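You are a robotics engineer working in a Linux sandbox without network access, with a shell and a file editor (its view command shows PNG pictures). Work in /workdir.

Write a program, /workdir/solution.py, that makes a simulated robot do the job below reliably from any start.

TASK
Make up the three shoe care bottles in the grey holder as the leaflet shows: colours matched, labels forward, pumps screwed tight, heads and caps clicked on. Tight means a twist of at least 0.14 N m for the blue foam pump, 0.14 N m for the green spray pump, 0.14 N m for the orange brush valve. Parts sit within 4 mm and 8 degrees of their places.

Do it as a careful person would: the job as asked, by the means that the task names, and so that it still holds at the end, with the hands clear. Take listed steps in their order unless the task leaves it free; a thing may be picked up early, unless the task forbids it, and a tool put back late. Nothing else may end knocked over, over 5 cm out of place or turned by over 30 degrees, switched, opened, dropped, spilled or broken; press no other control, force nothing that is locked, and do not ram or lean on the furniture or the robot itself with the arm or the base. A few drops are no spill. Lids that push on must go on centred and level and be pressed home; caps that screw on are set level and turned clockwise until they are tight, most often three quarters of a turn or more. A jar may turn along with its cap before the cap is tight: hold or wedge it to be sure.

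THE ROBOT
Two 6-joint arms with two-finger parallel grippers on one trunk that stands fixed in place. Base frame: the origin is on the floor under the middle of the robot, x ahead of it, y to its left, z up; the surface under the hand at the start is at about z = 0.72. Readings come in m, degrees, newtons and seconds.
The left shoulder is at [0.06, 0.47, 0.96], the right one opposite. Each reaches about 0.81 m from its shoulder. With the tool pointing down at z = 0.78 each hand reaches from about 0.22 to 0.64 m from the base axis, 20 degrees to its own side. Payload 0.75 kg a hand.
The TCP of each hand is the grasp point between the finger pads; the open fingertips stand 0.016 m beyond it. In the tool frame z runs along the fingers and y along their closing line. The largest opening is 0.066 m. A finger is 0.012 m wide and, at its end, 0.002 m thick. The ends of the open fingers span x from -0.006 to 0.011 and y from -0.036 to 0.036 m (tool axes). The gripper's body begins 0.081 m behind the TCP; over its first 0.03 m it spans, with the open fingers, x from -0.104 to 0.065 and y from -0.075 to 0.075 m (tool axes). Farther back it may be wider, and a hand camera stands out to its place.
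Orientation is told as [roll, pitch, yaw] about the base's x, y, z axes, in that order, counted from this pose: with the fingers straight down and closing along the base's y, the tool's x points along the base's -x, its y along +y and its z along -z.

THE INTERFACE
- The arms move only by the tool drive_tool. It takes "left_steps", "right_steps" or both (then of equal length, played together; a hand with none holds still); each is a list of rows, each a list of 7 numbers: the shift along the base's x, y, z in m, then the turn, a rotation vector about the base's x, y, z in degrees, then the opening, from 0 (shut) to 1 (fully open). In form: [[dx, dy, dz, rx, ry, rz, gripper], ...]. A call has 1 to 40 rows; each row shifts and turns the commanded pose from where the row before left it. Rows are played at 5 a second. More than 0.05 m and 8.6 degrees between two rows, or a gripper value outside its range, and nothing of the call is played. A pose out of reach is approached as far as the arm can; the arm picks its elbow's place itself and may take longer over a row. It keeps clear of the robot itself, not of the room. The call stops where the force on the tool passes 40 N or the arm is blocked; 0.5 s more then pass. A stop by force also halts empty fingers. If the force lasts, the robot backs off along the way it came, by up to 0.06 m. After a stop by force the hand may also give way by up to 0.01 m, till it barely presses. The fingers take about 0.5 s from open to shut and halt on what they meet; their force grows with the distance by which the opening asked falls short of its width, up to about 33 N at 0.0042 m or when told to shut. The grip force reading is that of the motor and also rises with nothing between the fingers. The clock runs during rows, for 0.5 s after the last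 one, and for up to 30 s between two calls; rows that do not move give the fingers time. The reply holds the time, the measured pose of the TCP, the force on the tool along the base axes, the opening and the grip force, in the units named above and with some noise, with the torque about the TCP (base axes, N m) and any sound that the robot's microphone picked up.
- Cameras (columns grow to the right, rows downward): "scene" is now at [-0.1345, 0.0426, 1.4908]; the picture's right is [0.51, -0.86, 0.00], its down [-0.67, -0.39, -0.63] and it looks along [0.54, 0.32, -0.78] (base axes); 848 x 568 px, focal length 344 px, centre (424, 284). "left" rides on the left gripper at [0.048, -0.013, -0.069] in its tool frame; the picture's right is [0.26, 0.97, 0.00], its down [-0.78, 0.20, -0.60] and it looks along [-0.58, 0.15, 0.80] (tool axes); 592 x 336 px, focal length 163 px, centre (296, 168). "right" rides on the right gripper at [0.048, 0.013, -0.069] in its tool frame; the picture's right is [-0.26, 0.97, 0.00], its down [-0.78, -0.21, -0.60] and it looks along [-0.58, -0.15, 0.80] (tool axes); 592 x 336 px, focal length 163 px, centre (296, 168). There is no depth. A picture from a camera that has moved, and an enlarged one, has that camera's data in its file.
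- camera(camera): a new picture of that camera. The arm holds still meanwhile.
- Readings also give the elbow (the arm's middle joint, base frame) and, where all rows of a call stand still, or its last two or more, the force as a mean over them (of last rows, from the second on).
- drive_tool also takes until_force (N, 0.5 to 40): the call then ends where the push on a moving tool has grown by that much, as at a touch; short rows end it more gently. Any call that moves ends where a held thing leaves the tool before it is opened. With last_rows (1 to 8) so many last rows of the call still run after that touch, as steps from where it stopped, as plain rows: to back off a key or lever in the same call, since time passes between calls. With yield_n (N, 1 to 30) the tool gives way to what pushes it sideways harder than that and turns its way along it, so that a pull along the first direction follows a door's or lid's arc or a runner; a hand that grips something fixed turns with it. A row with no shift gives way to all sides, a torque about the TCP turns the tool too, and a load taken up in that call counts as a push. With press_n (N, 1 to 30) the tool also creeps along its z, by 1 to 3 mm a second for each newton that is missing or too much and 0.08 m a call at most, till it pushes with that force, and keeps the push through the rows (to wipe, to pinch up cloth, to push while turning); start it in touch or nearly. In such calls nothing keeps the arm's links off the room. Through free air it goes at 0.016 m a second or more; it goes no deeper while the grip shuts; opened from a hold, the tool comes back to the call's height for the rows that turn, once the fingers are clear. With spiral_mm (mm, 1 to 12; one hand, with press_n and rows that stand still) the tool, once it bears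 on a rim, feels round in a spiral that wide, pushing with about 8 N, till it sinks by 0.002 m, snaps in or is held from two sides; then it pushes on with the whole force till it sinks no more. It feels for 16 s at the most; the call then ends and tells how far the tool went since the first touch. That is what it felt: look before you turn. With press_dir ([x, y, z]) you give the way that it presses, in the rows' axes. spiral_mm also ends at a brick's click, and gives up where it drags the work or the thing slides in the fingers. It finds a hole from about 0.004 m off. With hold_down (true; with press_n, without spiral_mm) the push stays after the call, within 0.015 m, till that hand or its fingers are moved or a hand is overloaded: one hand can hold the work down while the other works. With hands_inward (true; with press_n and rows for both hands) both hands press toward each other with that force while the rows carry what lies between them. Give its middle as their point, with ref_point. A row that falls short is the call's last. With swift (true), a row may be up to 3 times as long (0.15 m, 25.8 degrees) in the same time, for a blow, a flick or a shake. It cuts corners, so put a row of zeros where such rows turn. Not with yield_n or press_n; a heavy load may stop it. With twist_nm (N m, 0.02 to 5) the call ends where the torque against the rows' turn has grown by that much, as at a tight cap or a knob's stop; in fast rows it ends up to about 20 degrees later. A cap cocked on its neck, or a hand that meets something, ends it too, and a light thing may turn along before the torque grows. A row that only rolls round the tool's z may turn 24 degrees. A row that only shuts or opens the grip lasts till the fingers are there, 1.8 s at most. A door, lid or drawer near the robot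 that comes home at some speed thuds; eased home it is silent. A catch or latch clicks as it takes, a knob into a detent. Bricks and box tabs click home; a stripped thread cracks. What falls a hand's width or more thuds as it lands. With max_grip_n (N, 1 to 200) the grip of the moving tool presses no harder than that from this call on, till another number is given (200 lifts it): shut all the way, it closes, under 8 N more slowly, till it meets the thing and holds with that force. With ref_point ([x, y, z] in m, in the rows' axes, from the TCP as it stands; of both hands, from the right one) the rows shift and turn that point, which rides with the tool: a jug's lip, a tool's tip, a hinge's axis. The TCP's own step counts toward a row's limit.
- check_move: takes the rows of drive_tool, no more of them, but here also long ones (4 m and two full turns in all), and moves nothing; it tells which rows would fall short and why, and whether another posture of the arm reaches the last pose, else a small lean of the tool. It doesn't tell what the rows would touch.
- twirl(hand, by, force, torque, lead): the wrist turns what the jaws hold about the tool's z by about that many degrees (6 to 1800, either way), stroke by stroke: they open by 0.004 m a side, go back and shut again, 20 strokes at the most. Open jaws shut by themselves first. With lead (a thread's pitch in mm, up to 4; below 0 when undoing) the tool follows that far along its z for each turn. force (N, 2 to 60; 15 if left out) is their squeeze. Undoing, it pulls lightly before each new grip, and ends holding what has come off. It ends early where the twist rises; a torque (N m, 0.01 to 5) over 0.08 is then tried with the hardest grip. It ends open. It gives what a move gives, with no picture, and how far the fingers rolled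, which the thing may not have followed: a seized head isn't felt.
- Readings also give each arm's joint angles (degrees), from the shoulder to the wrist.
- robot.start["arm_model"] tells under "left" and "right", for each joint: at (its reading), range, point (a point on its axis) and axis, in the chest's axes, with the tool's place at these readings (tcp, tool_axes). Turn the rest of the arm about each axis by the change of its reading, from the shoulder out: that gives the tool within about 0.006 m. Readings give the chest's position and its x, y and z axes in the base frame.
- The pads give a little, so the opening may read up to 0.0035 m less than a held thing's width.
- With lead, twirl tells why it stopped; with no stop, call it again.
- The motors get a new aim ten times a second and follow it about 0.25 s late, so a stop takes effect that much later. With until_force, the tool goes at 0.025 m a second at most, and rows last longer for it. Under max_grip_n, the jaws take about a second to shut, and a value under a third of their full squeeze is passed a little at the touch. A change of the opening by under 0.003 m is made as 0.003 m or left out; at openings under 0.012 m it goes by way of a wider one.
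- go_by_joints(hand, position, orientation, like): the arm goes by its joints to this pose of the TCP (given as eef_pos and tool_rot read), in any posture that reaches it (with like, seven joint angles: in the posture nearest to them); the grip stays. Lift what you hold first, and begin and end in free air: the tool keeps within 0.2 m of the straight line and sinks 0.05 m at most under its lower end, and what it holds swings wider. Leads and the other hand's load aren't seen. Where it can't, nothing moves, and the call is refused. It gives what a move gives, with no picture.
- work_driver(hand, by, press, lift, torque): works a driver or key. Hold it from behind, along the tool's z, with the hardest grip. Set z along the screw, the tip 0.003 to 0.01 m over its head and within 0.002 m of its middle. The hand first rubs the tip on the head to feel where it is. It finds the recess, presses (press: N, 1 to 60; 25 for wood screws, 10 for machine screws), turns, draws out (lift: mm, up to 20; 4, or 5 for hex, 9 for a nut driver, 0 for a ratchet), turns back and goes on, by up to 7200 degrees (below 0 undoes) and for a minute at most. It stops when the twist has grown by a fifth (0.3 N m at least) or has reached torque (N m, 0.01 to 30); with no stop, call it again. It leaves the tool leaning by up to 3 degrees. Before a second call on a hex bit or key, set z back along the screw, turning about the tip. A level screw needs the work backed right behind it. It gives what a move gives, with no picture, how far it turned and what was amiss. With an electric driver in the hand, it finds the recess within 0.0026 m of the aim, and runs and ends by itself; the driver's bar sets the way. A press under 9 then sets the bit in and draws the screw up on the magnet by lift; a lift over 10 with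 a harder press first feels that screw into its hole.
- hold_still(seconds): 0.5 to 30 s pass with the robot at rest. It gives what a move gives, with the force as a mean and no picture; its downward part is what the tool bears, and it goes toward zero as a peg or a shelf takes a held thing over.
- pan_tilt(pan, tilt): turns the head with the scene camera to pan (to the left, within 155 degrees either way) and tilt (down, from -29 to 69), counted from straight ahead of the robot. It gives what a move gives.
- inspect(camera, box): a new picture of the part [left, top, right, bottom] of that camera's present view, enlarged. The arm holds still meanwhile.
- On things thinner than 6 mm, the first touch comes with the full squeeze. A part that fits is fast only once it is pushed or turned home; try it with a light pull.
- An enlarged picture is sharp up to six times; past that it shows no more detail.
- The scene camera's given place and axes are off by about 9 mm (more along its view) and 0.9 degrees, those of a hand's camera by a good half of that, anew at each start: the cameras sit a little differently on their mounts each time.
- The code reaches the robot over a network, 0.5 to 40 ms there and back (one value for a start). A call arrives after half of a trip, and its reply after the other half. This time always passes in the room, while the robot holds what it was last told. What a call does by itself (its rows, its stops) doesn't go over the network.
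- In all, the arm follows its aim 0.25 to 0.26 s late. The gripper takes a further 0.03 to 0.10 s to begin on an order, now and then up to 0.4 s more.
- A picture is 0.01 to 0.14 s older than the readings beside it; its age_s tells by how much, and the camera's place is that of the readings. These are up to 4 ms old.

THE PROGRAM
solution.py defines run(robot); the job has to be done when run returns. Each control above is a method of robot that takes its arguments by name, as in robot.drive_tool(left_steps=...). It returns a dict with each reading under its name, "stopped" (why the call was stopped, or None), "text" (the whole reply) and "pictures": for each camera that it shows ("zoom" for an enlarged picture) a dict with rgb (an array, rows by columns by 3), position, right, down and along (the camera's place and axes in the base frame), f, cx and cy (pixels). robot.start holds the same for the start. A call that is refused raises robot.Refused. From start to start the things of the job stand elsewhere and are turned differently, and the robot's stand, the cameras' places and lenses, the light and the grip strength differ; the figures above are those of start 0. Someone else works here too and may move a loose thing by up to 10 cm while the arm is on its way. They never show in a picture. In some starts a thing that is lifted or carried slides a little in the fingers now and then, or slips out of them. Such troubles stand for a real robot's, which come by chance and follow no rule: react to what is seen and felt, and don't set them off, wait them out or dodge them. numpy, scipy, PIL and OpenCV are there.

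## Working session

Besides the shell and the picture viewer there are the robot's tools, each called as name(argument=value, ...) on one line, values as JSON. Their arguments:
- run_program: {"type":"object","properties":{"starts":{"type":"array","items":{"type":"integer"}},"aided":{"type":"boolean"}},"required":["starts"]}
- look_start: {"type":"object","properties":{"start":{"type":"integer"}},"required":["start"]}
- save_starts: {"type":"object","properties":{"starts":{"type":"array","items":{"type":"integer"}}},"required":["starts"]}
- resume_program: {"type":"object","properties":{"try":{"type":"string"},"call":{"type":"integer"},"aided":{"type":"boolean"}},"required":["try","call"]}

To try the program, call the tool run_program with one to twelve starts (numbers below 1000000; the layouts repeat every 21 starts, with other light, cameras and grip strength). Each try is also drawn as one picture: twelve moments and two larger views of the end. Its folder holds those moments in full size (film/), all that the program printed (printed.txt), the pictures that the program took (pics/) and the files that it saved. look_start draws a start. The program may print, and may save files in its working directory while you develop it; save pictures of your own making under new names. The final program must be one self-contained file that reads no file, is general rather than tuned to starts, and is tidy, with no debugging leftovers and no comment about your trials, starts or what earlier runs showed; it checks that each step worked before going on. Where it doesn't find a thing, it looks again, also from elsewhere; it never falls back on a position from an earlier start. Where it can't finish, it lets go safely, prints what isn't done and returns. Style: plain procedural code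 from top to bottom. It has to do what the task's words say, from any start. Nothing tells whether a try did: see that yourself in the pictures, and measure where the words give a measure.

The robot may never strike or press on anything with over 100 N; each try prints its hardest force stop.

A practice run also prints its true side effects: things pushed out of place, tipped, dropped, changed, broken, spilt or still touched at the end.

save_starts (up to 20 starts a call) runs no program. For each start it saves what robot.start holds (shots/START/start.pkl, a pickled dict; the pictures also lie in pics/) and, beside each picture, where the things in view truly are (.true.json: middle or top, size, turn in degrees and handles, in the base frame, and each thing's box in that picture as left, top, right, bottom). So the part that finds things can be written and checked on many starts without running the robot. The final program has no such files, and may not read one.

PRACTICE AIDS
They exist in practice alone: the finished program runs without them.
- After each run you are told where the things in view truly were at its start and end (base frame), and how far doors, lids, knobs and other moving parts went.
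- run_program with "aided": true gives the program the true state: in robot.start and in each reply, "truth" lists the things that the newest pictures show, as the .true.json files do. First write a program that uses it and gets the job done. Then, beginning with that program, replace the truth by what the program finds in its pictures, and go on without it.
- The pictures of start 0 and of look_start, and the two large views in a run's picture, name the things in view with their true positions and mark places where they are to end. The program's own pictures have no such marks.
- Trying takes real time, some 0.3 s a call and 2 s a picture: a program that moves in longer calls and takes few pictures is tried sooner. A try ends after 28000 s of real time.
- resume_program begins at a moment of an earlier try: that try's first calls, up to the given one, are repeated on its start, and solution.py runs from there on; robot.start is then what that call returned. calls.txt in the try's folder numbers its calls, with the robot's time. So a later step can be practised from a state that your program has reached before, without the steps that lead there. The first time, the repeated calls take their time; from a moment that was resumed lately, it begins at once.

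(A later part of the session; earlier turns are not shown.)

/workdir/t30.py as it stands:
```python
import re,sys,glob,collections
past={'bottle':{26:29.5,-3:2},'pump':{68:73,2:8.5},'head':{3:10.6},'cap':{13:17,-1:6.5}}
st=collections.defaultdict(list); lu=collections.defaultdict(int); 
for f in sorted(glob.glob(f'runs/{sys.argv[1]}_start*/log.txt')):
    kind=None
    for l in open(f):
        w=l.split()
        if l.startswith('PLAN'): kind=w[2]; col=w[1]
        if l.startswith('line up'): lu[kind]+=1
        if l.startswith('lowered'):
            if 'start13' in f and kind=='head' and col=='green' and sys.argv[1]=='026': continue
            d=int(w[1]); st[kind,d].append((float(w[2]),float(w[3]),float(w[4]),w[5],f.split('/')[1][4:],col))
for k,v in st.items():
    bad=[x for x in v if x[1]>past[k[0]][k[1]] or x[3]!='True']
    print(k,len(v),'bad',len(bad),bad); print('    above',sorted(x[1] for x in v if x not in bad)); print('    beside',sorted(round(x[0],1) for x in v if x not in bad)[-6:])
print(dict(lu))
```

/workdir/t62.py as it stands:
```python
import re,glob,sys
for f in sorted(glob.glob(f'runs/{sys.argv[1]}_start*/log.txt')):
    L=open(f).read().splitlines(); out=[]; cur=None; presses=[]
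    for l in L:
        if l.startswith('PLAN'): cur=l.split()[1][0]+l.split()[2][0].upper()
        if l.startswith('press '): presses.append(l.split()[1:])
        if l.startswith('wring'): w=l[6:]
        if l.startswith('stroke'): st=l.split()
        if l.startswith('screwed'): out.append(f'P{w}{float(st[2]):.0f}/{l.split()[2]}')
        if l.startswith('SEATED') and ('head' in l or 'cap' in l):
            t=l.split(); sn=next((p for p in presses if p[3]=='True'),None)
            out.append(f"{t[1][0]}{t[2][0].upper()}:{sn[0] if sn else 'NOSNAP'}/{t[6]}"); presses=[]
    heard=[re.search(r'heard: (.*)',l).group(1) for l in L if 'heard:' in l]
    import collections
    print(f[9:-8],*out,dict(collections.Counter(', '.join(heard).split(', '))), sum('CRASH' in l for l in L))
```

run_program(starts=[70,71,72,73,74,75,76,77,78,79,80,81])

```text
start 70: the program ran to its end; ended at 1911 s after 1083 calls; force stops 1, the hardest at 40 N; side effects: none; picture: runs/032_start70/film.png
truly, at the start (base frame, m): blue bottle middle [0.397, 0.179, 0.771], turned 150.0 degrees; green bottle middle [0.362, 0.311, 0.771], turned -89.0 degrees; orange bottle middle [0.326, 0.096, 0.771], turned -48.0 degrees; blue foam pump middle [0.52, 0.071, 0.737], turned 175.0 degrees; blue foam head middle [0.366, -0.084, 0.729], turned -126.0 degrees; pale blue cap middle [0.305, 0.196, 0.74], turned 51.0 degrees; green spray pump middle [0.33, -0.238, 0.737], turned 88.0 degrees; green spray button middle [0.276, -0.06, 0.729], turned -174.0 degrees; pale green cap middle [0.397, -0.239, 0.74], turned -20.0 degrees; orange brush valve middle [0.411, 0.098, 0.737], turned 7.0 degrees; orange brush head middle [0.518, -0.185, 0.731], turned -134.0 degrees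; pale orange cap middle [0.353, -0.02, 0.74], turned 125.0 degrees; yellow tray middle [0.405, 0.455, 0.731], turned -90.0 degrees; grey cloth middle [0.657, 0.108, 0.722], its own corners [[0.522, 0.232, 0.722], [0.531, -0.017, 0.724], [0.783, -0.011, 0.722], [0.774, 0.239, 0.722]], 100% lying open; neutral polish lid middle [0.57, -0.1, 0.74], turned -80.0 degrees; dryer door middle [0.53, -0.417, 0.844], turned to 0.0 degrees (shut 0.0, open 110.0)
truly, at the end (base frame, m): blue bottle middle [0.467, 0.156, 0.777], turned -90.0 degrees; green bottle middle [0.467, 0.08, 0.777], turned -90.0 degrees; orange bottle middle [0.468, 0.004, 0.777], turned -90.0 degrees; blue foam pump middle [0.467, 0.156, 0.803], turned 65.0 degrees; pale blue cap middle [0.467, 0.156, 0.853], turned 173.0 degrees; green spray pump middle [0.467, 0.08, 0.803], turned -149.0 degrees; pale green cap middle [0.467, 0.08, 0.853], turned -66.0 degrees; orange brush valve middle [0.468, 0.004, 0.803], turned 115.0 degrees; orange brush head middle [0.468, 0.004, 0.854], turned 14.0 degrees; pale orange cap middle [0.468, 0.004, 0.853], turned 136.0 degrees; dryer dial middle [0.526, -0.5, 0.988], turned to 0.0 degrees (shut 0.0, open 180.0); dryer start key middle [0.532, -0.588, 0.996], slid to -0.0 (shut 0.0, open 0.004); dryer door middle [0.53, -0.417, 0.844], turned to -0.0 degrees (shut 0.0, open 110.0); yellow tray middle [0.405, 0.455, 0.731], turned -90.0 degrees; sponge middle [0.58, 0.52, 0.736]
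truly, parts that move: dryer door turns from 0 (shut) to 110 (open) degrees: 0 at the start, 0 to 0 on the way, -0 at the end; dryer dial turns from 0 (shut) to 180 (open) degrees: 0 at the start, 0 to 0 on the way, 0 at the end; dryer start key slides from 0 (shut) to 4 (open) mm: -0 at the start, -0 to -0 on the way, -0 at the end; top drawer slides from 0 (shut) to 575 (open) mm: 0 at the start, 0 to 0 on the way, 0 at the end
Setback: the orange head slipped out of the fingers.
Looking for the orange head.
Setback: the orange head slipped out of the fingers.
Looking for the orange head.
Setback: the orange head is not where it was.
Looking for the orange head.
Setback: the orange head is not where it was.
Looking for the orange head.
Setback: the orange head is not where it was.
Looking for the orange head.
All three bottles are made up.

start 71: the program ran to its end; ended at 1662 s after 960 calls; force stops 0; side effects: none; picture: runs/032_start71/film.png
truly, at the start (base frame, m): blue bottle middle [0.346, 0.223, 0.771], turned 89.0 degrees; green bottle middle [0.373, 0.285, 0.771], turned 4.0 degrees; orange bottle middle [0.457, 0.357, 0.771], turned -32.0 degrees; blue foam pump middle [0.321, -0.014, 0.737], turned -175.0 degrees; blue foam head middle [0.345, 0.152, 0.729], turned -24.0 degrees; pale blue cap middle [0.355, 0.079, 0.74], turned -103.0 degrees; green spray pump middle [0.267, -0.092, 0.737], turned -94.0 degrees; green spray button middle [0.408, 0.215, 0.729], turned -118.0 degrees; pale green cap middle [0.396, -0.191, 0.74], turned -74.0 degrees; orange brush valve middle [0.519, 0.131, 0.737], turned 173.0 degrees; orange brush head middle [0.457, -0.161, 0.731], turned 138.0 degrees; pale orange cap middle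 [0.257, 0.058, 0.74], turned 153.0 degrees; neutral polish lid middle [0.57, -0.05, 0.74], turned -80.0 degrees; neutral polish tin middle [0.57, -0.05, 0.731], turned -80.0 degrees; yellow tray middle [0.405, 0.505, 0.731], turned -90.0 degrees; dryer door middle [0.53, -0.367, 0.844], turned to 0.0 degrees (shut 0.0, open 110.0)
truly, at the end (base frame, m): blue bottle middle [0.468, 0.204, 0.777], turned -90.0 degrees; green bottle middle [0.468, 0.129, 0.777], turned -90.0 degrees; orange bottle middle [0.467, 0.055, 0.777], turned -90.0 degrees; blue foam pump middle [0.468, 0.204, 0.803], turned 89.0 degrees; pale blue cap middle [0.468, 0.204, 0.853], turned 165.0 degrees; green spray pump middle [0.468, 0.129, 0.803], turned -168.0 degrees; pale green cap middle [0.468, 0.129, 0.853], turned -102.0 degrees; orange brush valve middle [0.467, 0.055, 0.803], turned 156.0 degrees; pale orange cap middle [0.467, 0.055, 0.853], turned -87.0 degrees; dryer dial middle [0.526, -0.45, 0.988], turned to 0.0 degrees (shut 0.0, open 180.0); dryer start key middle [0.532, -0.538, 0.996], slid to -0.0 (shut 0.0, open 0.004); yellow tray middle [0.405, 0.505, 0.731], turned -90.0 degrees; dryer door middle [0.53, -0.367, 0.844], turned to 0.0 degrees (shut 0.0, open 110.0); sponge middle [0.58, 0.57, 0.736]
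truly, parts that move: dryer door turns from 0 (shut) to 110 (open) degrees: 0 at the start, 0 to 0 on the way, 0 at the end; dryer start key slides from 0 (shut) to 4 (open) mm: -0 at the start, -0 to -0 on the way, -0 at the end; dryer dial turns from 0 (shut) to 180 (open) degrees: 0 at the start, 0 to 0 on the way, 0 at the end; top drawer slides from 0 (shut) to 575 (open) mm: 0 at the start, 0 to 0 on the way, 0 at the end
All three bottles are made up.

start 72: the program ran to its end; ended at 1611 s after 885 calls; force stops 0; side effects: none; picture: runs/032_start72/film.png
truly, at the start (base frame, m): blue bottle middle [0.366, 0.198, 0.771], turned 150.0 degrees; green bottle middle [0.482, 0.202, 0.771], turned -14.0 degrees; orange bottle middle [0.295, 0.154, 0.771], turned 22.0 degrees; blue foam pump middle [0.325, -0.129, 0.736], turned 101.0 degrees; blue foam head middle [0.493, -0.191, 0.729], turned -123.0 degrees; pale blue cap middle [0.394, 0.11, 0.74], turned 44.0 degrees; green spray pump middle [0.395, -0.314, 0.737], turned -35.0 degrees; green spray button middle [0.414, -0.175, 0.729], turned -32.0 degrees; pale green cap middle [0.338, -0.335, 0.74], turned 18.0 degrees; orange brush valve middle [0.343, -0.197, 0.736], turned -56.0 degrees; orange brush head middle [0.425, 0.176, 0.731], turned -179.0 degrees; pale orange cap middle [0.337, -0.05, 0.74], turned -109.0 degrees; yellow tray middle [0.405, 0.355, 0.731], turned -90.0 degrees; neutral polish lid middle [0.57, -0.2, 0.74], turned -80.0 degrees; neutral polish tin middle [0.57, -0.2, 0.731], turned -80.0 degrees; grey cloth middle [0.657, 0.008, 0.722], its own corners [[0.522, 0.132, 0.722], [0.531, -0.117, 0.724], [0.783, -0.111, 0.722], [0.774, 0.139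, 0.722]], 100% lying open
truly, at the end (base frame, m): blue bottle middle [0.468, 0.055, 0.777], turned -90.0 degrees; green bottle middle [0.467, -0.021, 0.777], turned -90.0 degrees; orange bottle middle [0.468, -0.095, 0.777], turned -90.0 degrees; blue foam pump middle [0.468, 0.055, 0.803], turned 176.0 degrees; pale blue cap middle [0.468, 0.055, 0.853], turned -15.0 degrees; green spray pump middle [0.467, -0.021, 0.803], turned -118.0 degrees; pale green cap middle [0.467, -0.021, 0.853], turned -66.0 degrees; orange brush valve middle [0.468, -0.095, 0.803], turned -3.0 degrees; orange brush head middle [0.468, -0.095, 0.854], turned -155.0 degrees; pale orange cap middle [0.468, -0.095, 0.853], turned -134.0 degrees; dryer dial middle [0.526, -0.6, 0.988], turned to 0.0 degrees (shut 0.0, open 180.0); dryer door middle [0.53, -0.517, 0.844], turned to 0.0 degrees (shut 0.0, open 110.0); dryer start key middle [0.532, -0.688, 0.996], slid to -0.0 (shut 0.0, open 0.004); yellow tray middle [0.405, 0.355, 0.731], turned -90.0 degrees; sponge middle [0.58, 0.42, 0.736]; care set leaflet middle [0.717, -0.539, 1.163], turned -107.0 degrees
truly, parts that move: dryer dial turns from 0 (shut) to 180 (open) degrees: 0 at the start, 0 to 0 on the way, 0 at the end; dryer door turns from 0 (shut) to 110 (open) degrees: 0 at the start, 0 to 0 on the way, 0 at the end; dryer start key slides from 0 (shut) to 4 (open) mm: -0 at the start, -0 to -0 on the way, -0 at the end; top drawer slides from 0 (shut) to 575 (open) mm: 0 at the start, 0 to 0 on the way, 0 at the end
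Setback: there is less room round the blue head than it seemed.
All three bottles are made up.

start 73: the program ran to its end; ended at 1803 s after 988 calls; force stops 0; side effects: none; picture: runs/032_start73/film.png
truly, at the start (base frame, m): blue bottle middle [0.447, 0.095, 0.771], turned 176.0 degrees; green bottle middle [0.561, 0.245, 0.771], turned -113.0 degrees; orange bottle middle [0.454, 0.243, 0.771], turned -155.0 degrees; blue foam pump middle [0.548, -0.151, 0.737], turned 175.0 degrees; blue foam head middle [0.574, -0.24, 0.729], turned -103.0 degrees; pale blue cap middle [0.632, -0.253, 0.74], turned -34.0 degrees; green spray pump middle [0.427, -0.236, 0.737], turned 9.0 degrees; green spray button middle [0.391, 0.187, 0.729], turned -115.0 degrees; pale green cap middle [0.404, -0.107, 0.74], turned 154.0 degrees; orange brush valve middle [0.395, 0.018, 0.737], turned -176.0 degrees; orange brush head middle [0.399, 0.137, 0.731], turned -91.0 degrees; pale orange cap middle [0.491, -0.022, 0.74], turned -155.0 degrees; neutral polish lid middle [0.67, -0.15, 0.74], turned -80.0 degrees; dryer door middle [0.63, -0.467, 0.844], turned to 0.0 degrees (shut 0.0, open 110.0); neutral polish tin middle [0.67, -0.15, 0.731], turned -80.0 degrees
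truly, at the end (base frame, m): blue bottle middle [0.568, 0.105, 0.777], turned -90.0 degrees; green bottle middle [0.568, 0.03, 0.777], turned -90.0 degrees; orange bottle middle [0.567, -0.046, 0.777], turned -90.0 degrees; blue foam pump middle [0.568, 0.105, 0.803], turned -63.0 degrees; pale blue cap middle [0.568, 0.105, 0.853], turned 90.0 degrees; green spray pump middle [0.568, 0.03, 0.803], turned -119.0 degrees; pale green cap middle [0.568, 0.03, 0.853], turned 177.0 degrees; orange brush valve middle [0.567, -0.046, 0.803], turned -177.0 degrees; orange brush head middle [0.567, -0.046, 0.854], turned -64.0 degrees; pale orange cap middle [0.567, -0.046, 0.853], turned -107.0 degrees; dryer dial middle [0.626, -0.55, 0.988], turned to 0.0 degrees (shut 0.0, open 180.0); dryer start key middle [0.632, -0.638, 0.996], slid to -0.0 (shut 0.0, open 0.004); yellow tray middle [0.505, 0.405, 0.731], turned -90.0 degrees; dryer door middle [0.63, -0.467, 0.844], turned to 0.0 degrees (shut 0.0, open 110.0)
truly, parts that move: dryer door turns from 0 (shut) to 110 (open) degrees: 0 at the start, 0 to 0 on the way, 0 at the end; dryer dial turns from 0 (shut) to 180 (open) degrees: 0 at the start, 0 to 0 on the way, 0 at the end; dryer start key slides from 0 (shut) to 4 (open) mm: -0 at the start, -0 to -0 on the way, -0 at the end; top drawer slides from 0 (shut) to 575 (open) mm: 0 at the start, 0 to 0 on the way, 0 at the end
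Setback: there is less room round the blue pump than it seemed.
All three bottles are made up.

start 74: the program ran to its end; ended at 1932 s after 1105 calls; force stops 0; side effects: none; picture: runs/032_start74/film.png
truly, at the start (base frame, m): blue bottle middle [0.415, 0.106, 0.771], turned -146.0 degrees; green bottle middle [0.469, 0.193, 0.771], turned 78.0 degrees; orange bottle middle [0.398, 0.235, 0.771], turned 20.0 degrees; blue foam pump middle [0.419, -0.283, 0.737], turned -177.0 degrees; blue foam head middle [0.387, -0.121, 0.729], turned -64.0 degrees; pale blue cap middle [0.343, 0.076, 0.74], turned -18.0 degrees; green spray pump middle [0.618, -0.068, 0.736], turned -44.0 degrees; green spray button middle [0.564, -0.329, 0.729], turned 58.0 degrees; pale green cap middle [0.33, -0.019, 0.74], turned -113.0 degrees; orange brush valve middle [0.393, -0.128, 0.744], turned 53.0 degrees; orange brush head middle [0.346, 0.142, 0.731], turned -145.0 degrees; pale orange cap middle [0.43, -0.046, 0.74], turned -89.0 degrees; neutral polish lid middle [0.618, -0.151, 0.74], turned -79.0 degrees; neutral polish tin middle [0.618, -0.151, 0.731], turned -79.0 degrees
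truly, at the end (base frame, m): blue bottle middle [0.517, 0.105, 0.777], turned -90.0 degrees; green bottle middle [0.518, 0.03, 0.777], turned -89.0 degrees; orange bottle middle [0.519, -0.044, 0.777], turned -90.0 degrees; blue foam pump middle [0.517, 0.105, 0.803], turned 94.0 degrees; pale blue cap middle [0.517, 0.105, 0.853], turned 59.0 degrees; green spray pump middle [0.518, 0.03, 0.803], turned -170.0 degrees; pale green cap middle [0.518, 0.03, 0.853], turned -50.0 degrees; orange brush valve middle [0.519, -0.044, 0.803], turned 129.0 degrees; orange brush head middle [0.519, -0.044, 0.854], turned -83.0 degrees; pale orange cap middle [0.519, -0.044, 0.853], turned -71.0 degrees; dryer dial middle [0.576, -0.55, 0.988], turned to 0.0 degrees (shut 0.0, open 180.0); dryer start key middle [0.582, -0.638, 0.996], slid to -0.0 (shut 0.0, open 0.004); dryer door middle [0.58, -0.467, 0.844], turned to -0.0 degrees (shut 0.0, open 110.0); yellow tray middle [0.455, 0.405, 0.731], turned -90.0 degrees
truly, parts that move: dryer door turns from 0 (shut) to 110 (open) degrees: 0 at the start, 0 to 0 on the way, -0 at the end; dryer dial turns from 0 (shut) to 180 (open) degrees: 0 at the start, 0 to 0 on the way, 0 at the end; dryer start key slides from 0 (shut) to 4 (open) mm: -0 at the start, -0 to -0 on the way, -0 at the end; top drawer slides from 0 (shut) to 575 (open) mm: 0 at the start, 0 to 0 on the way, 0 at the end
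All three bottles are made up.

start 75: the program ran to its end; ended at 1790 s after 1022 calls; force stops 0; side effects: none; picture: runs/032_start75/film.png
truly, at the start (base frame, m): blue bottle middle [0.455, -0.052, 0.771], turned 168.0 degrees; green bottle middle [0.538, 0.219, 0.771], turned 117.0 degrees; orange bottle middle [0.451, 0.178, 0.771], turned 19.0 degrees; blue foam pump middle [0.568, 0.113, 0.734], turned -160.0 degrees; blue foam head middle [0.375, -0.005, 0.729], turned 120.0 degrees; pale blue cap middle [0.361, 0.177, 0.74], turned 8.0 degrees; green spray pump middle [0.375, 0.059, 0.737], turned -95.0 degrees; green spray button middle [0.399, -0.103, 0.729], turned -93.0 degrees; pale green cap middle [0.537, -0.278, 0.74], turned -45.0 degrees; orange brush valve middle [0.337, -0.134, 0.737], turned -43.0 degrees; orange brush head middle [0.505, -0.134, 0.731], turned 174.0 degrees; pale orange cap middle [0.449, 0.089, 0.74], turned -56.0 degrees; yellow tray middle [0.455, 0.405, 0.731], turned -90.0 degrees; neutral polish lid middle [0.62, -0.15, 0.74], turned -80.0 degrees; neutral polish tin middle [0.62, -0.15, 0.731], turned -80.0 degrees; spare plastic tub middle [0.71, 0.29, 0.751], turned -87.0 degrees
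truly, at the end (base frame, m): blue bottle middle [0.518, 0.105, 0.777], turned -90.0 degrees; green bottle middle [0.518, 0.03, 0.777], turned -90.0 degrees; orange bottle middle [0.518, -0.044, 0.777], turned -90.0 degrees; blue foam pump middle [0.518, 0.105, 0.803], turned 93.0 degrees; pale blue cap middle [0.518, 0.105, 0.853], turned -82.0 degrees; green spray pump middle [0.518, 0.03, 0.803], turned 170.0 degrees; pale green cap middle [0.518, 0.03, 0.853], turned -38.0 degrees; orange brush valve middle [0.518, -0.044, 0.803], turned -180.0 degrees; pale orange cap middle [0.518, -0.044, 0.853], turned -114.0 degrees; dryer dial middle [0.576, -0.55, 0.988], turned to 0.0 degrees (shut 0.0, open 180.0); dryer start key middle [0.582, -0.638, 0.996], slid to -0.0 (shut 0.0, open 0.004); dryer door middle [0.58, -0.467, 0.844], turned to 0.0 degrees (shut 0.0, open 110.0); yellow tray middle [0.455, 0.405, 0.731], turned -90.0 degrees
truly, parts that move: dryer dial turns from 0 (shut) to 180 (open) degrees: 0 at the start, 0 to 0 on the way, 0 at the end; dryer start key slides from 0 (shut) to 4 (open) mm: -0 at the start, -0 to -0 on the way, -0 at the end; dryer door turns from 0 (shut) to 110 (open) degrees: 0 at the start, 0 to 0 on the way, 0 at the end; top drawer slides from 0 (shut) to 575 (open) mm: 0 at the start, 0 to 0 on the way, 0 at the end
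Setback: the orange head is not where it was.
Looking for the orange head.
All three bottles are made up.

start 76: the program ran to its end; ended at 1445 s after 814 calls; force stops 0; side effects: none; picture: runs/032_start76/film.png
truly, at the start (base frame, m): blue bottle middle [0.306, -0.041, 0.771], turned -123.0 degrees; green bottle middle [0.491, 0.185, 0.771], turned 169.0 degrees; orange bottle middle [0.381, 0.101, 0.771], turned -120.0 degrees; blue foam pump middle [0.329, 0.075, 0.736], turned 4.0 degrees; blue foam head middle [0.387, -0.166, 0.729], turned -90.0 degrees; pale blue cap middle [0.372, 0.027, 0.74], turned 91.0 degrees; green spray pump middle [0.337, -0.316, 0.737], turned 141.0 degrees; green spray button middle [0.473, -0.304, 0.729], turned 34.0 degrees; pale green cap middle [0.297, 0.043, 0.74], turned 55.0 degrees; orange brush valve middle [0.332, -0.114, 0.737], turned 174.0 degrees; orange brush head middle [0.393, 0.195, 0.731], turned -70.0 degrees; pale orange cap middle [0.295, 0.117, 0.74], turned -176.0 degrees; dryer door middle [0.53, -0.517, 0.844], turned to 0.0 degrees (shut 0.0, open 110.0); dryer dial middle [0.526, -0.6, 0.988], turned to 0.0 degrees (shut 0.0, open 180.0); dryer start key middle [0.532, -0.688, 0.996], slid to -0.0 (shut 0.0, open 0.004); neutral polish lid middle [0.57, -0.2, 0.74], turned -80.0 degrees
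truly, at the end (base frame, m): blue bottle middle [0.468, 0.055, 0.777], turned -90.0 degrees; green bottle middle [0.467, -0.02, 0.777], turned -90.0 degrees; orange bottle middle [0.467, -0.094, 0.777], turned -90.0 degrees; blue foam pump middle [0.468, 0.055, 0.803], turned -31.0 degrees; pale blue cap middle [0.468, 0.055, 0.853], turned 74.0 degrees; green spray pump middle [0.467, -0.02, 0.803], turned -163.0 degrees; pale green cap middle [0.467, -0.02, 0.853], turned -4.0 degrees; orange brush valve middle [0.467, -0.094, 0.803], turned 165.0 degrees; orange brush head middle [0.467, -0.094, 0.854], turned -146.0 degrees; pale orange cap middle [0.467, -0.094, 0.853], turned 95.0 degrees; dryer dial middle [0.526, -0.6, 0.988], turned to 0.0 degrees (shut 0.0, open 180.0); dryer door middle [0.53, -0.517, 0.844], turned to 0.0 degrees (shut 0.0, open 110.0); dryer start key middle [0.532, -0.688, 0.996], slid to -0.0 (shut 0.0, open 0.004); yellow tray middle [0.405, 0.355, 0.731], turned -90.0 degrees; sponge middle [0.58, 0.42, 0.736]
truly, parts that move: dryer door turns from 0 (shut) to 110 (open) degrees: 0 at the start, 0 to 0 on the way, 0 at the end; dryer dial turns from 0 (shut) to 180 (open) degrees: 0 at the start, 0 to 0 on the way, 0 at the end; dryer start key slides from 0 (shut) to 4 (open) mm: -0 at the start, -0 to -0 on the way, -0 at the end; top drawer slides from 0 (shut) to 575 (open) mm: 0 at the start, 0 to 0 on the way, 0 at the end
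All three bottles are made up.

start 77: the program ran to its end; ended at 1881 s after 1049 calls; force stops 0; side effects: none; picture: runs/032_start77/film.png
truly, at the start (base frame, m): blue bottle middle [0.408, 0.221, 0.771], turned 164.0 degrees; green bottle middle [0.57, 0.233, 0.771], turned 52.0 degrees; orange bottle middle [0.483, 0.156, 0.771], turned -50.0 degrees; blue foam pump middle [0.529, -0.154, 0.737], turned -5.0 degrees; blue foam head middle [0.482, -0.277, 0.729], turned -180.0 degrees; pale blue cap middle [0.413, 0.146, 0.74], turned 4.0 degrees; green spray pump middle [0.468, 0.0, 0.741], turned -155.0 degrees; green spray button middle [0.381, 0.016, 0.729], turned 81.0 degrees; pale green cap middle [0.55, -0.326, 0.74], turned -47.0 degrees; orange brush valve middle [0.418, -0.101, 0.736], turned -93.0 degrees; orange brush head middle [0.45, 0.034, 0.731], turned 54.0 degrees; pale orange cap middle [0.368, -0.141, 0.74], turned 66.0 degrees
truly, at the end (base frame, m): blue bottle middle [0.567, 0.106, 0.777], turned -90.0 degrees; green bottle middle [0.568, 0.03, 0.777], turned -90.0 degrees; orange bottle middle [0.568, -0.045, 0.777], turned -90.0 degrees; blue foam pump middle [0.567, 0.106, 0.803], turned 138.0 degrees; pale blue cap middle [0.567, 0.106, 0.853], turned 62.0 degrees; green spray pump middle [0.568, 0.03, 0.803], turned -81.0 degrees; pale green cap middle [0.568, 0.03, 0.853], turned -44.0 degrees; orange brush valve middle [0.568, -0.045, 0.803], turned -75.0 degrees; orange brush head middle [0.568, -0.045, 0.854], turned 40.0 degrees; pale orange cap middle [0.568, -0.045, 0.853], turned 159.0 degrees; dryer dial middle [0.626, -0.55, 0.988], turned to 0.0 degrees (shut 0.0, open 180.0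); dryer start key middle [0.632, -0.638, 0.996], slid to -0.0 (shut 0.0, open 0.004); yellow tray middle [0.505, 0.405, 0.731], turned -90.0 degrees; dryer door middle [0.63, -0.467, 0.844], turned to 0.0 degrees (shut 0.0, open 110.0)
truly, parts that move: dryer start key slides from 0 (shut) to 4 (open) mm: -0 at the start, -0 to -0 on the way, -0 at the end; dryer door turns from 0 (shut) to 110 (open) degrees: 0 at the start, 0 to 0 on the way, 0 at the end; dryer dial turns from 0 (shut) to 180 (open) degrees: 0 at the start, 0 to 0 on the way, 0 at the end; top drawer slides from 0 (shut) to 575 (open) mm: 0 at the start, 0 to 0 on the way, 0 at the end
All three bottles are made up.

start 78: the program ran to its end; ended at 2052 s after 975 calls; force stops 0; side effects: none; picture: runs/032_start78/film.png
truly, at the start (base frame, m): blue bottle middle [0.383, 0.268, 0.771], turned -173.0 degrees; green bottle middle [0.337, 0.185, 0.771], turned -148.0 degrees; orange bottle middle [0.461, 0.309, 0.771], turned -30.0 degrees; blue foam pump middle [0.488, 0.008, 0.765], turned 85.0 degrees; blue foam head middle [0.479, -0.083, 0.729], turned -167.0 degrees; pale blue cap middle [0.365, 0.025, 0.74], turned -179.0 degrees; green spray pump middle [0.385, 0.119, 0.737], turned 34.0 degrees; green spray button middle [0.289, 0.1, 0.729], turned 149.0 degrees; pale green cap middle [0.373, -0.064, 0.74], turned -62.0 degrees; orange brush valve middle [0.4, -0.214, 0.737], turned -51.0 degrees; orange brush head middle [0.317, 0.312, 0.731], turned 45.0 degrees; pale orange cap middle [0.533, 0.3, 0.74], turned -29.0 degrees; yellow tray middle [0.405, 0.455, 0.731], turned -90.0 degrees; neutral polish lid middle [0.57, -0.1, 0.74], turned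 -80.0 degrees; neutral polish tin middle [0.57, -0.1, 0.731], turned -80.0 degrees; grey cloth middle [0.657, 0.109, 0.722], its own corners [[0.522, 0.232, 0.722], [0.531, -0.017, 0.724], [0.783, -0.011, 0.722], [0.774, 0.239, 0.722]], 100% lying open
truly, at the end (base frame, m): blue bottle middle [0.468, 0.155, 0.777], turned -92.0 degrees; green bottle middle [0.468, 0.08, 0.777], turned -92.0 degrees; orange bottle middle [0.447, -0.253, 0.771], turned -105.0 degrees; blue foam pump middle [0.468, 0.155, 0.803], turned -5.0 degrees; blue foam head middle [0.479, -0.083, 0.729], turned -167.0 degrees; pale blue cap middle [0.365, 0.025, 0.74], turned -179.0 degrees; green spray pump middle [0.468, 0.08, 0.803], turned 178.0 degrees; green spray button middle [0.289, 0.1, 0.729], turned 149.0 degrees; pale green cap middle [0.373, -0.064, 0.74], turned -62.0 degrees; orange brush valve middle [0.447, -0.253, 0.802], turned -175.0 degrees; orange brush head middle [0.317, 0.312, 0.731], turned 45.0 degrees; pale orange cap middle [0.533, 0.3, 0.74], turned -29.0 degrees; dryer dial middle [0.526, -0.5, 0.988], turned to 0.0 degrees (shut 0.0, open 180.0); dryer start key middle [0.532, -0.588, 0.996], slid to -0.0 (shut 0.0, open 0.004); dryer door middle [0.53, -0.417, 0.844], turned to 0.0 degrees (shut 0.0, open 110.0); yellow tray middle [0.405, 0.455, 0.731], turned -90.0 degrees
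truly, parts that move: dryer start key slides from 0 (shut) to 4 (open) mm: -0 at the start, -0 to -0 on the way, -0 at the end; dryer door turns from 0 (shut) to 110 (open) degrees: 0 at the start, 0 to 0 on the way, 0 at the end; dryer dial turns from 0 (shut) to 180 (open) degrees: 0 at the start, 0 to 0 on the way, 0 at the end; top drawer slides from 0 (shut) to 575 (open) mm: 0 at the start, 0 to 0 on the way, 0 at the end; second drawer slides from 0 (shut) to 575 (open) mm: 0 at the start, 0 to 0 on the way, 0 at the end
Setback: the orange pump would not go home.
Looking for the orange bottle.
Looking for the orange pump.
Setback: the orange bottle would not go home.
Looking for the orange pump.
Setback: the orange bottle would not go home.
Looking for the orange bottle.
Looking for the orange pump.
Setback: the orange bottle is not where it was.
Looking for the orange bottle.
Looking for the orange pump.
Setback: the orange bottle did not come up with the hand.
Setback: the orange bottle is not where it was.
Looking for the orange bottle.
Setback: the orange bottle is not where it was.
Looking for the orange bottle.
Setback: the orange bottle is not where it was.
Not done: orange bottle, orange pump, blue head, green head, orange head, blue cap, green cap, orange cap.

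start 79: the program ran to its end; ended at 1553 s after 845 calls; force stops 0; side effects: none; picture: runs/032_start79/film.png
truly, at the start (base frame, m): blue bottle middle [0.338, 0.305, 0.771], turned 91.0 degrees; green bottle middle [0.333, 0.171, 0.771], turned -90.0 degrees; orange bottle middle [0.499, 0.302, 0.771], turned -165.0 degrees; blue foam pump middle [0.542, 0.042, 0.742], turned -102.0 degrees; blue foam head middle [0.284, -0.24, 0.729], turned -38.0 degrees; pale blue cap middle [0.281, 0.055, 0.74], turned 143.0 degrees; green spray pump middle [0.36, 0.1, 0.737], turned -105.0 degrees; green spray button middle [0.345, 0.235, 0.729], turned -8.0 degrees; pale green cap middle [0.388, -0.266, 0.74], turned 26.0 degrees; orange brush valve middle [0.52, -0.189, 0.737], turned 0.0 degrees; orange brush head middle [0.384, -0.066, 0.731], turned -60.0 degrees; pale orange cap middle [0.37, 0.007, 0.74], turned -66.0 degrees; yellow tray middle [0.405, 0.455, 0.731], turned -90.0 degrees; spare plastic tub middle [0.66, 0.34, 0.751], turned -87.0 degrees; sponge middle [0.58, 0.52, 0.736]; neutral polish lid middle [0.57, -0.1, 0.74], turned -80.0 degrees
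truly, at the end (base frame, m): blue bottle middle [0.468, 0.155, 0.777], turned -90.0 degrees; green bottle middle [0.468, 0.08, 0.777], turned -89.0 degrees; orange bottle middle [0.469, 0.004, 0.777], turned -90.0 degrees; blue foam pump middle [0.468, 0.155, 0.803], turned 43.0 degrees; pale blue cap middle [0.468, 0.155, 0.853], turned -115.0 degrees; green spray pump middle [0.468, 0.08, 0.803], turned -164.0 degrees; pale green cap middle [0.468, 0.08, 0.853], turned -15.0 degrees; orange brush valve middle [0.469, 0.004, 0.803], turned -114.0 degrees; orange brush head middle [0.469, 0.004, 0.854], turned 15.0 degrees; pale orange cap middle [0.469, 0.004, 0.853], turned -81.0 degrees; dryer dial middle [0.526, -0.5, 0.988], turned to 0.0 degrees (shut 0.0, open 180.0); dryer start key middle [0.532, -0.588, 0.996], slid to -0.0 (shut 0.0, open 0.004); dryer door middle [0.53, -0.417, 0.844], turned to 0.0 degrees (shut 0.0, open 110.0); yellow tray middle [0.405, 0.455, 0.731], turned -90.0 degrees; sponge middle [0.58, 0.52, 0.736]
truly, parts that move: dryer door turns from 0 (shut) to 110 (open) degrees: 0 at the start, 0 to 0 on the way, 0 at the end; dryer dial turns from 0 (shut) to 180 (open) degrees: 0 at the start, 0 to 0 on the way, 0 at the end; dryer start key slides from 0 (shut) to 4 (open) mm: -0 at the start, -0 to -0 on the way, -0 at the end; top drawer slides from 0 (shut) to 575 (open) mm: 0 at the start, 0 to 0 on the way, 0 at the end
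All three bottles are made up.

start 80: the program ran to its end; ended at 1804 s after 998 calls; force stops 0; side effects: none; picture: runs/032_start80/film.png
truly, at the start (base frame, m): blue bottle middle [0.302, 0.27, 0.771], turned 90.0 degrees; green bottle middle [0.513, 0.483, 0.771], turned 29.0 degrees; orange bottle middle [0.37, 0.465, 0.771], turned -15.0 degrees; blue foam pump middle [0.33, 0.282, 0.736], turned -168.0 degrees; blue foam head middle [0.365, 0.35, 0.729], turned -32.0 degrees; pale blue cap middle [0.287, 0.34, 0.74], turned -96.0 degrees; green spray pump middle [0.451, 0.012, 0.737], turned 13.0 degrees; green spray button middle [0.381, 0.52, 0.729], turned -151.0 degrees; pale green cap middle [0.322, 0.207, 0.74], turned 162.0 degrees; orange brush valve middle [0.569, 0.253, 0.741], turned 161.0 degrees; orange brush head middle [0.47, -0.049, 0.731], turned -147.0 degrees; pale orange cap middle [0.382, -0.06, 0.74], turned 141.0 degrees; dryer door middle [0.53, -0.217, 0.844], turned to 0.0 degrees (shut 0.0, open 110.0); neutral polish lid middle [0.57, 0.1, 0.74], turned -80.0 degrees; neutral polish tin middle [0.57, 0.1, 0.731], turned -80.0 degrees; dryer dial middle [0.526, -0.3, 0.988], turned to 0.0 degrees (shut 0.0, open 180.0)
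truly, at the end (base frame, m): blue bottle middle [0.468, 0.355, 0.777], turned -91.0 degrees; green bottle middle [0.468, 0.28, 0.777], turned -90.0 degrees; orange bottle middle [0.468, 0.205, 0.777], turned -90.0 degrees; blue foam pump middle [0.468, 0.355, 0.803], turned 59.0 degrees; pale blue cap middle [0.468, 0.355, 0.853], turned -38.0 degrees; green spray pump middle [0.468, 0.28, 0.803], turned -132.0 degrees; pale green cap middle [0.468, 0.28, 0.853], turned -57.0 degrees; orange brush valve middle [0.468, 0.205, 0.803], turned 168.0 degrees; pale orange cap middle [0.468, 0.205, 0.853], turned 122.0 degrees; dryer start key middle [0.532, -0.388, 0.996], slid to -0.0 (shut 0.0, open 0.004); dryer dial middle [0.526, -0.3, 0.988], turned to 0.0 degrees (shut 0.0, open 180.0); yellow tray middle [0.405, 0.655, 0.731], turned -90.0 degrees; dryer door middle [0.53, -0.217, 0.844], turned to 0.0 degrees (shut 0.0, open 110.0)
truly, parts that move: dryer door turns from 0 (shut) to 110 (open) degrees: 0 at the start, 0 to 0 on the way, 0 at the end; dryer dial turns from 0 (shut) to 180 (open) degrees: 0 at the start, 0 to 0 on the way, 0 at the end; dryer start key slides from 0 (shut) to 4 (open) mm: -0 at the start, -0 to -0 on the way, -0 at the end; top drawer slides from 0 (shut) to 575 (open) mm: 0 at the start, 0 to 0 on the way, 0 at the end
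Looking for the blue pump.
Setback: the green bottle slipped out of the fingers.
Looking for the green bottle.
All three bottles are made up.

start 81: the program ran to its end; ended at 1698 s after 933 calls; force stops 0; side effects: none; picture: runs/032_start81/film.png
truly, at the start (base frame, m): blue bottle middle [0.334, 0.178, 0.771], turned 8.0 degrees; green bottle middle [0.439, 0.276, 0.771], turned -157.0 degrees; orange bottle middle [0.333, 0.245, 0.771], turned -73.0 degrees; blue foam pump middle [0.391, -0.231, 0.737], turned -62.0 degrees; blue foam head middle [0.287, 0.063, 0.729], turned -22.0 degrees; pale blue cap middle [0.366, 0.008, 0.74], turned 157.0 degrees; green spray pump middle [0.531, -0.004, 0.741], turned -8.0 degrees; green spray button middle [0.38, -0.058, 0.729], turned -88.0 degrees; pale green cap middle [0.465, -0.216, 0.74], turned -21.0 degrees; orange brush valve middle [0.399, 0.112, 0.736], turned -14.0 degrees; orange brush head middle [0.391, 0.138, 0.731], turned 69.0 degrees; pale orange cap middle [0.356, 0.079, 0.74], turned 52.0 degrees; neutral polish lid middle [0.57, -0.1, 0.74], turned -80.0 degrees; yellow tray middle [0.405, 0.455, 0.731], turned -90.0 degrees; neutral polish tin middle [0.57, -0.1, 0.731], turned -80.0 degrees; dryer door middle [0.53, -0.417, 0.844], turned to 0.0 degrees (shut 0.0, open 110.0)
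truly, at the end (base frame, m): blue bottle middle [0.469, 0.154, 0.777], turned -90.0 degrees; green bottle middle [0.468, 0.08, 0.777], turned -90.0 degrees; orange bottle middle [0.467, 0.005, 0.777], turned -90.0 degrees; blue foam pump middle [0.469, 0.154, 0.803], turned -145.0 degrees; pale blue cap middle [0.469, 0.154, 0.853], turned 157.0 degrees; green spray pump middle [0.468, 0.08, 0.803], turned -162.0 degrees; pale green cap middle [0.468, 0.08, 0.853], turned -40.0 degrees; orange brush valve middle [0.467, 0.005, 0.803], turned 55.0 degrees; pale orange cap middle [0.467, 0.005, 0.853], turned 171.0 degrees; dryer dial middle [0.526, -0.5, 0.988], turned to 0.0 degrees (shut 0.0, open 180.0); dryer start key middle [0.532, -0.588, 0.996], slid to -0.0 (shut 0.0, open 0.004); dryer door middle [0.53, -0.417, 0.844], turned to 0.0 degrees (shut 0.0, open 110.0); yellow tray middle [0.405, 0.455, 0.731], turned -90.0 degrees; sponge middle [0.58, 0.52, 0.736]
truly, parts that move: dryer door turns from 0 (shut) to 110 (open) degrees: 0 at the start, 0 to 0 on the way, 0 at the end; dryer start key slides from 0 (shut) to 4 (open) mm: -0 at the start, -0 to -0 on the way, -0 at the end; dryer dial turns from 0 (shut) to 180 (open) degrees: 0 at the start, 0 to 0 on the way, 0 at the end; top drawer slides from 0 (shut) to 575 (open) mm: 0 at the start, 0 to 0 on the way, 0 at the end
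Setback: the blue head is not where it was.
Looking for the blue head.
All three bottles are made up.
```

```bash
cd /workdir; export OMP_NUM_THREADS=1; python3 t62.py 032; python3 t30.py 032 | tail -20; wc -l src/*.py; grep -nE "TROUBLE|CRASH|SEATED|END|PLAN" runs/032_start78/log.txt | cut -c1-220 | head -80
```

```text
start70 P[0.41 0.32]732/-0.6 P[0.3 0.29]728/-0.2 P[0.26 0.27]724/0.3 bH:8/0.5 gH:10/0.2 oH:10/0.3 bC:8/-0.4 gC:8/0.0 oC:6/0.0 {'snap': 6} 0
start71 P[0.36 0.4]732/-0.5 P[0.44 0.63]732/-0.8 P[0.26 0.39]728/0.1 bH:8/0.3 gH:6/0.6 oH:12/0.2 bC:6/-0.1 gC:8/0.1 oC:8/-0.5 {'snap': 6} 0
start72 P[0.23 0.3 0.52]728/-0.1 P[0.37 0.44]736/-0.3 P[0.36 0.4]732/-0.2 gH:10/0.5 oH:12/1.6 bH:8/0.5 bC:8/-0.1 gC:10/-0.1 oC:10/-0.4 {'snap': 6} 0
start73 P[0.36 0.51]736/-0.5 P[0.28 0.3]728/-0.3 P[0.31 0.36]728/-0.4 bH:8/0.4 gH:8/0.6 oH:12/1.9 bC:8/-0.0 gC:8/0.0 oC:8/-0.2 {'snap': 6} 0
start74 P[0.28 0.29]720/-0.3 P[0.42 0.47]728/-0.1 P[0.3 0.41]728/-0.3 bH:8/0.3 gH:8/0.6 oH:12/0.4 bC:6/0.3 gC:8/0.1 oC:8/-0.6 {'snap': 6} 0
start75 P[0.25 0.29]724/-0.4 P[0.29 0.33]724/-0.1 P[0.39 0.31]736/-0.4 bH:10/0.2 gH:8/0.4 oH:12/0.8 bC:10/-0.0 gC:6/0.2 oC:6/0.1 {'snap': 6} 0
start76 P[0.37 0.33]732/-0.2 P[0.28 0.26]724/-0.3 P[0.44 0.4]732/-0.0 bH:8/0.3 gH:10/0.3 oH:12/1.7 bC:6/0.1 gC:8/0.0 oC:4/-0.1 {'snap': 6} 0
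start77 P[0.52 0.42]732/-0.4 P[0.28 0.47]732/-0.3 P[0.54 0.38]736/-0.3 bH:8/0.6 gH:8/0.5 oH:12/0.3 bC:8/0.0 gC:8/0.2 oC:6/-0.1 {'snap': 6} 0
start78 P[0.4 0.3]732/-0.9 P[0.29 0.26]728/-0.4 {'': 1} 0
start79 P[0.19 0.4 0.37]736/-0.9 P[0.32 0.33]732/-0.7 P[0.28 0.33]724/0.2 bH:8/0.2 gH:10/0.6 oH:14/1.2 bC:6/-0.2 gC:6/-0.2 oC:8/0.0 {'snap': 6} 0
start80 P[0.19 0.27 0.27]740/-1.0 P[0.21 0.22 0.29 0.31]744/-0.9 P[0.4 0.25]732/-0.4 bH:10/0.3 gH:8/0.7 oH:12/0.4 bC:6/-0.3 gC:10/0.0 oC:6/-0.2 {'snap': 6} 0
start81 P[0.21 0.29 0.29]736/-0.8 P[0.27 0.36]724/-0.1 P[0.28 0.28]728/0.2 gH:8/0.1 oH:12/0.3 bH:8/0.4 bC:8/0.2 gC:4/0.1 oC:8/0.1 {'snap': 6} 0
    beside [1.4, 1.5, 1.6, 1.6, 1.6, 1.6]
('bottle', -3) 44 bad 8 [(0.44, 2.7, 0.16, 'True', 'start74', 'green'), (0.95, 2.6, 0.22, 'True', 'start78', 'orange'), (1.06, 0.4, 0.4, 'False', 'start78', 'orange'), (0.77, 0.4, 0.35, 'False', 'start78', 'orange'), (0.84, 0.4, 0.18, 'False', 'start78', 'orange'), (0.52, 0.3, 0.15, 'False', 'start78', 'orange'), (0.89, 0.2, 0.34, 'False', 'start78', 'orange'), (0.91, 0.2, 0.25, 'False', 'start78', 'orange')]
    above [-0.1, -0.1, -0.1, -0.1, -0.0, -0.0, 0.0, 0.1, 0.1, 0.1, 0.1, 0.1, 0.2, 0.2, 0.2, 0.2, 0.3, 0.3, 0.3, 0.3, 0.3, 0.4, 0.4, 0.4, 0.4, 0.4, 0.5, 0.5, 0.5, 0.6, 0.6, 0.6, 0.6, 0.7, 0.7, 0.7]
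    beside [1.1, 1.2, 1.2, 1.4, 1.6, 1.8]
('pump', 68) 38 bad 0 []
    above [65.7, 65.8, 66.3, 66.4, 66.4, 66.6, 66.7, 66.7, 66.8, 66.8, 66.9, 66.9, 67.1, 67.2, 67.2, 67.3, 67.4, 67.5, 67.5, 67.7, 67.7, 67.7, 67.8, 67.9, 68.0, 68.3, 68.4, 68.4, 68.7, 68.8, 68.9, 68.9, 69.2, 69.4, 69.6, 69.6, 70.6, 71.7]
    beside [1.7, 2.0, 2.1, 2.2, 2.2, 2.7]
('pump', 2) 38 bad 3 [(3.54, 12.8, 0.2, 'True', 'start70', 'green'), (3.35, 13.2, 0.89, 'True', 'start74', 'green'), (0.72, 5.3, 0.49, 'False', 'start78', 'orange')]
    above [5.0, 5.2, 5.2, 5.2, 5.2, 5.3, 5.3, 5.3, 5.3, 5.3, 5.3, 5.3, 5.3, 5.3, 5.3, 5.3, 5.4, 5.4, 5.4, 5.4, 5.4, 5.4, 5.5, 5.5, 5.5, 5.6, 5.6, 5.7, 5.7, 5.7, 5.7, 5.8, 5.9, 5.9, 6.0]
    beside [0.8, 0.8, 0.8, 0.9, 1.0, 1.1]
('head', 3) 35 bad 2 [(4.36, 10.8, 0.21, 'True', 'start70', 'green'), (2.86, 11.1, 0.24, 'True', 'start81', 'green')]
    above [6.6, 7.0, 7.0, 7.1, 7.2, 7.2, 7.5, 7.5, 7.5, 7.5, 7.6, 7.6, 7.8, 7.9, 7.9, 8.0, 8.1, 8.2, 8.4, 8.5, 8.6, 8.8, 9.1, 9.1, 9.1, 9.2, 9.2, 9.3, 9.3, 9.3, 9.4, 9.6, 10.6]
    beside [0.9, 1.0, 1.1, 1.2, 1.3, 2.7]
('cap', 13) 34 bad 0 []
    above [8.7, 9.2, 10.8, 11.1, 11.2, 11.3, 11.6, 12.0, 12.1, 12.2, 12.2, 12.5, 12.8, 12.9, 12.9, 13.2, 13.2, 13.3, 13.4, 13.4, 13.4, 13.5, 13.5, 13.6, 13.6, 13.7, 13.8, 13.8, 13.9, 14.0, 14.2, 14.4, 14.7, 14.8]
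    beside [2.7, 2.7, 2.9, 3.1, 3.1, 4.0]
('cap', -1) 34 bad 1 [(1.63, 7.0, 1.06, 'True', 'start71', 'green')]
    above [0.6, 0.7, 0.8, 0.8, 1.0, 1.0, 1.0, 1.1, 1.1, 1.1, 1.2, 1.2, 1.2, 1.3, 1.3, 1.3, 1.3, 1.3, 1.4, 1.4, 1.4, 1.4, 1.4, 1.5, 1.5, 1.5, 1.5, 1.5, 1.7, 1.9, 4.9, 6.1, 6.3]
    beside [1.3, 1.3, 1.3, 1.5, 1.5, 2.3]
{'bottle': 89, 'pump': 96, 'head': 45, 'cap': 82}
   105 src/a_base.py
   109 src/b_shapes.py
   288 src/c_vision.py
   256 src/d_arms.py
   376 src/e_look.py
   602 src/f_plan.py
   188 src/g_move.py
   431 src/h_handle.py
   127 src/i_job.py
  2482 total
64:PLAN blue pump left cost 4.1 relay  w 35.2 lean 32 10 t 81.6
117:PLAN blue bottle left cost 0.1 final  w 42.0 lean 0 0 t 163.8
168:SEATED blue bottle True 1.0 0.78 0.0 0.46
176:PLAN green bottle left cost 0.1 final  w 42.0 lean 10 10 t 228.8
238:SEATED green bottle True 1.0 0.6 0.2 0.25
247:PLAN orange bottle left cost 0.7 final  w 42.0 lean 20 20 t 301.2
355:SEATED orange bottle True 0.98 0.82 0.8 0.09
365:PLAN blue pump left cost 1.1 final  w 35.2 lean 20 70 t 404.5
431:SEATED blue pump True 0.78 0.23 5.4 0.23
521:PLAN green pump left cost 1.1 final  w 35.2 lean 20 70 t 618.6
584:SEATED green pump True 0.83 0.03 5.3 0.13
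677:PLAN orange pump right cost 4.4 relay  w 35.2 lean 25 20 t 826.4
726:PLAN orange pump right cost 1.0 final  w 35.2 lean 40 50 t 902.0
787:TROUBLE the orange pump would not go home 
825:PLAN orange bottle right cost 2.5 final  w 42.0 lean 30 60 t 1023.7
1039:TROUBLE the orange bottle would not go home 
1137:PLAN orange bottle right cost 1.4 final  w 42.0 lean 40 40 t 1437.0
1392:TROUBLE the orange bottle would not go home 
1469:PLAN orange bottle right cost 0.8 final  w 42.0 lean 30 30 t 1808.7
1477:TROUBLE the orange bottle is not where it was 
1497:PLAN orange bottle right cost 1.8 final  w 42.0 lean 40 40 t 1857.2
1533:TROUBLE the orange bottle did not come up with the hand 
1542:PLAN orange bottle right cost 2.2 final  w 42.0 lean 30 30 t 1922.2
1551:TROUBLE the orange bottle is not where it was 
1581:PLAN orange bottle right cost 1.6 final  w 42.0 lean 39 40 t 1984.2
1591:TROUBLE the orange bottle is not where it was 
1607:PLAN orange bottle right cost 2.4 final  w 42.0 lean 30 30 t 2024.1
1612:TROUBLE the orange bottle is not where it was 
1616:END ['orange bottle', 'orange pump', 'blue head', 'green head', 'orange head', 'blue cap', 'green cap', 'orange cap'] 2052.1
```

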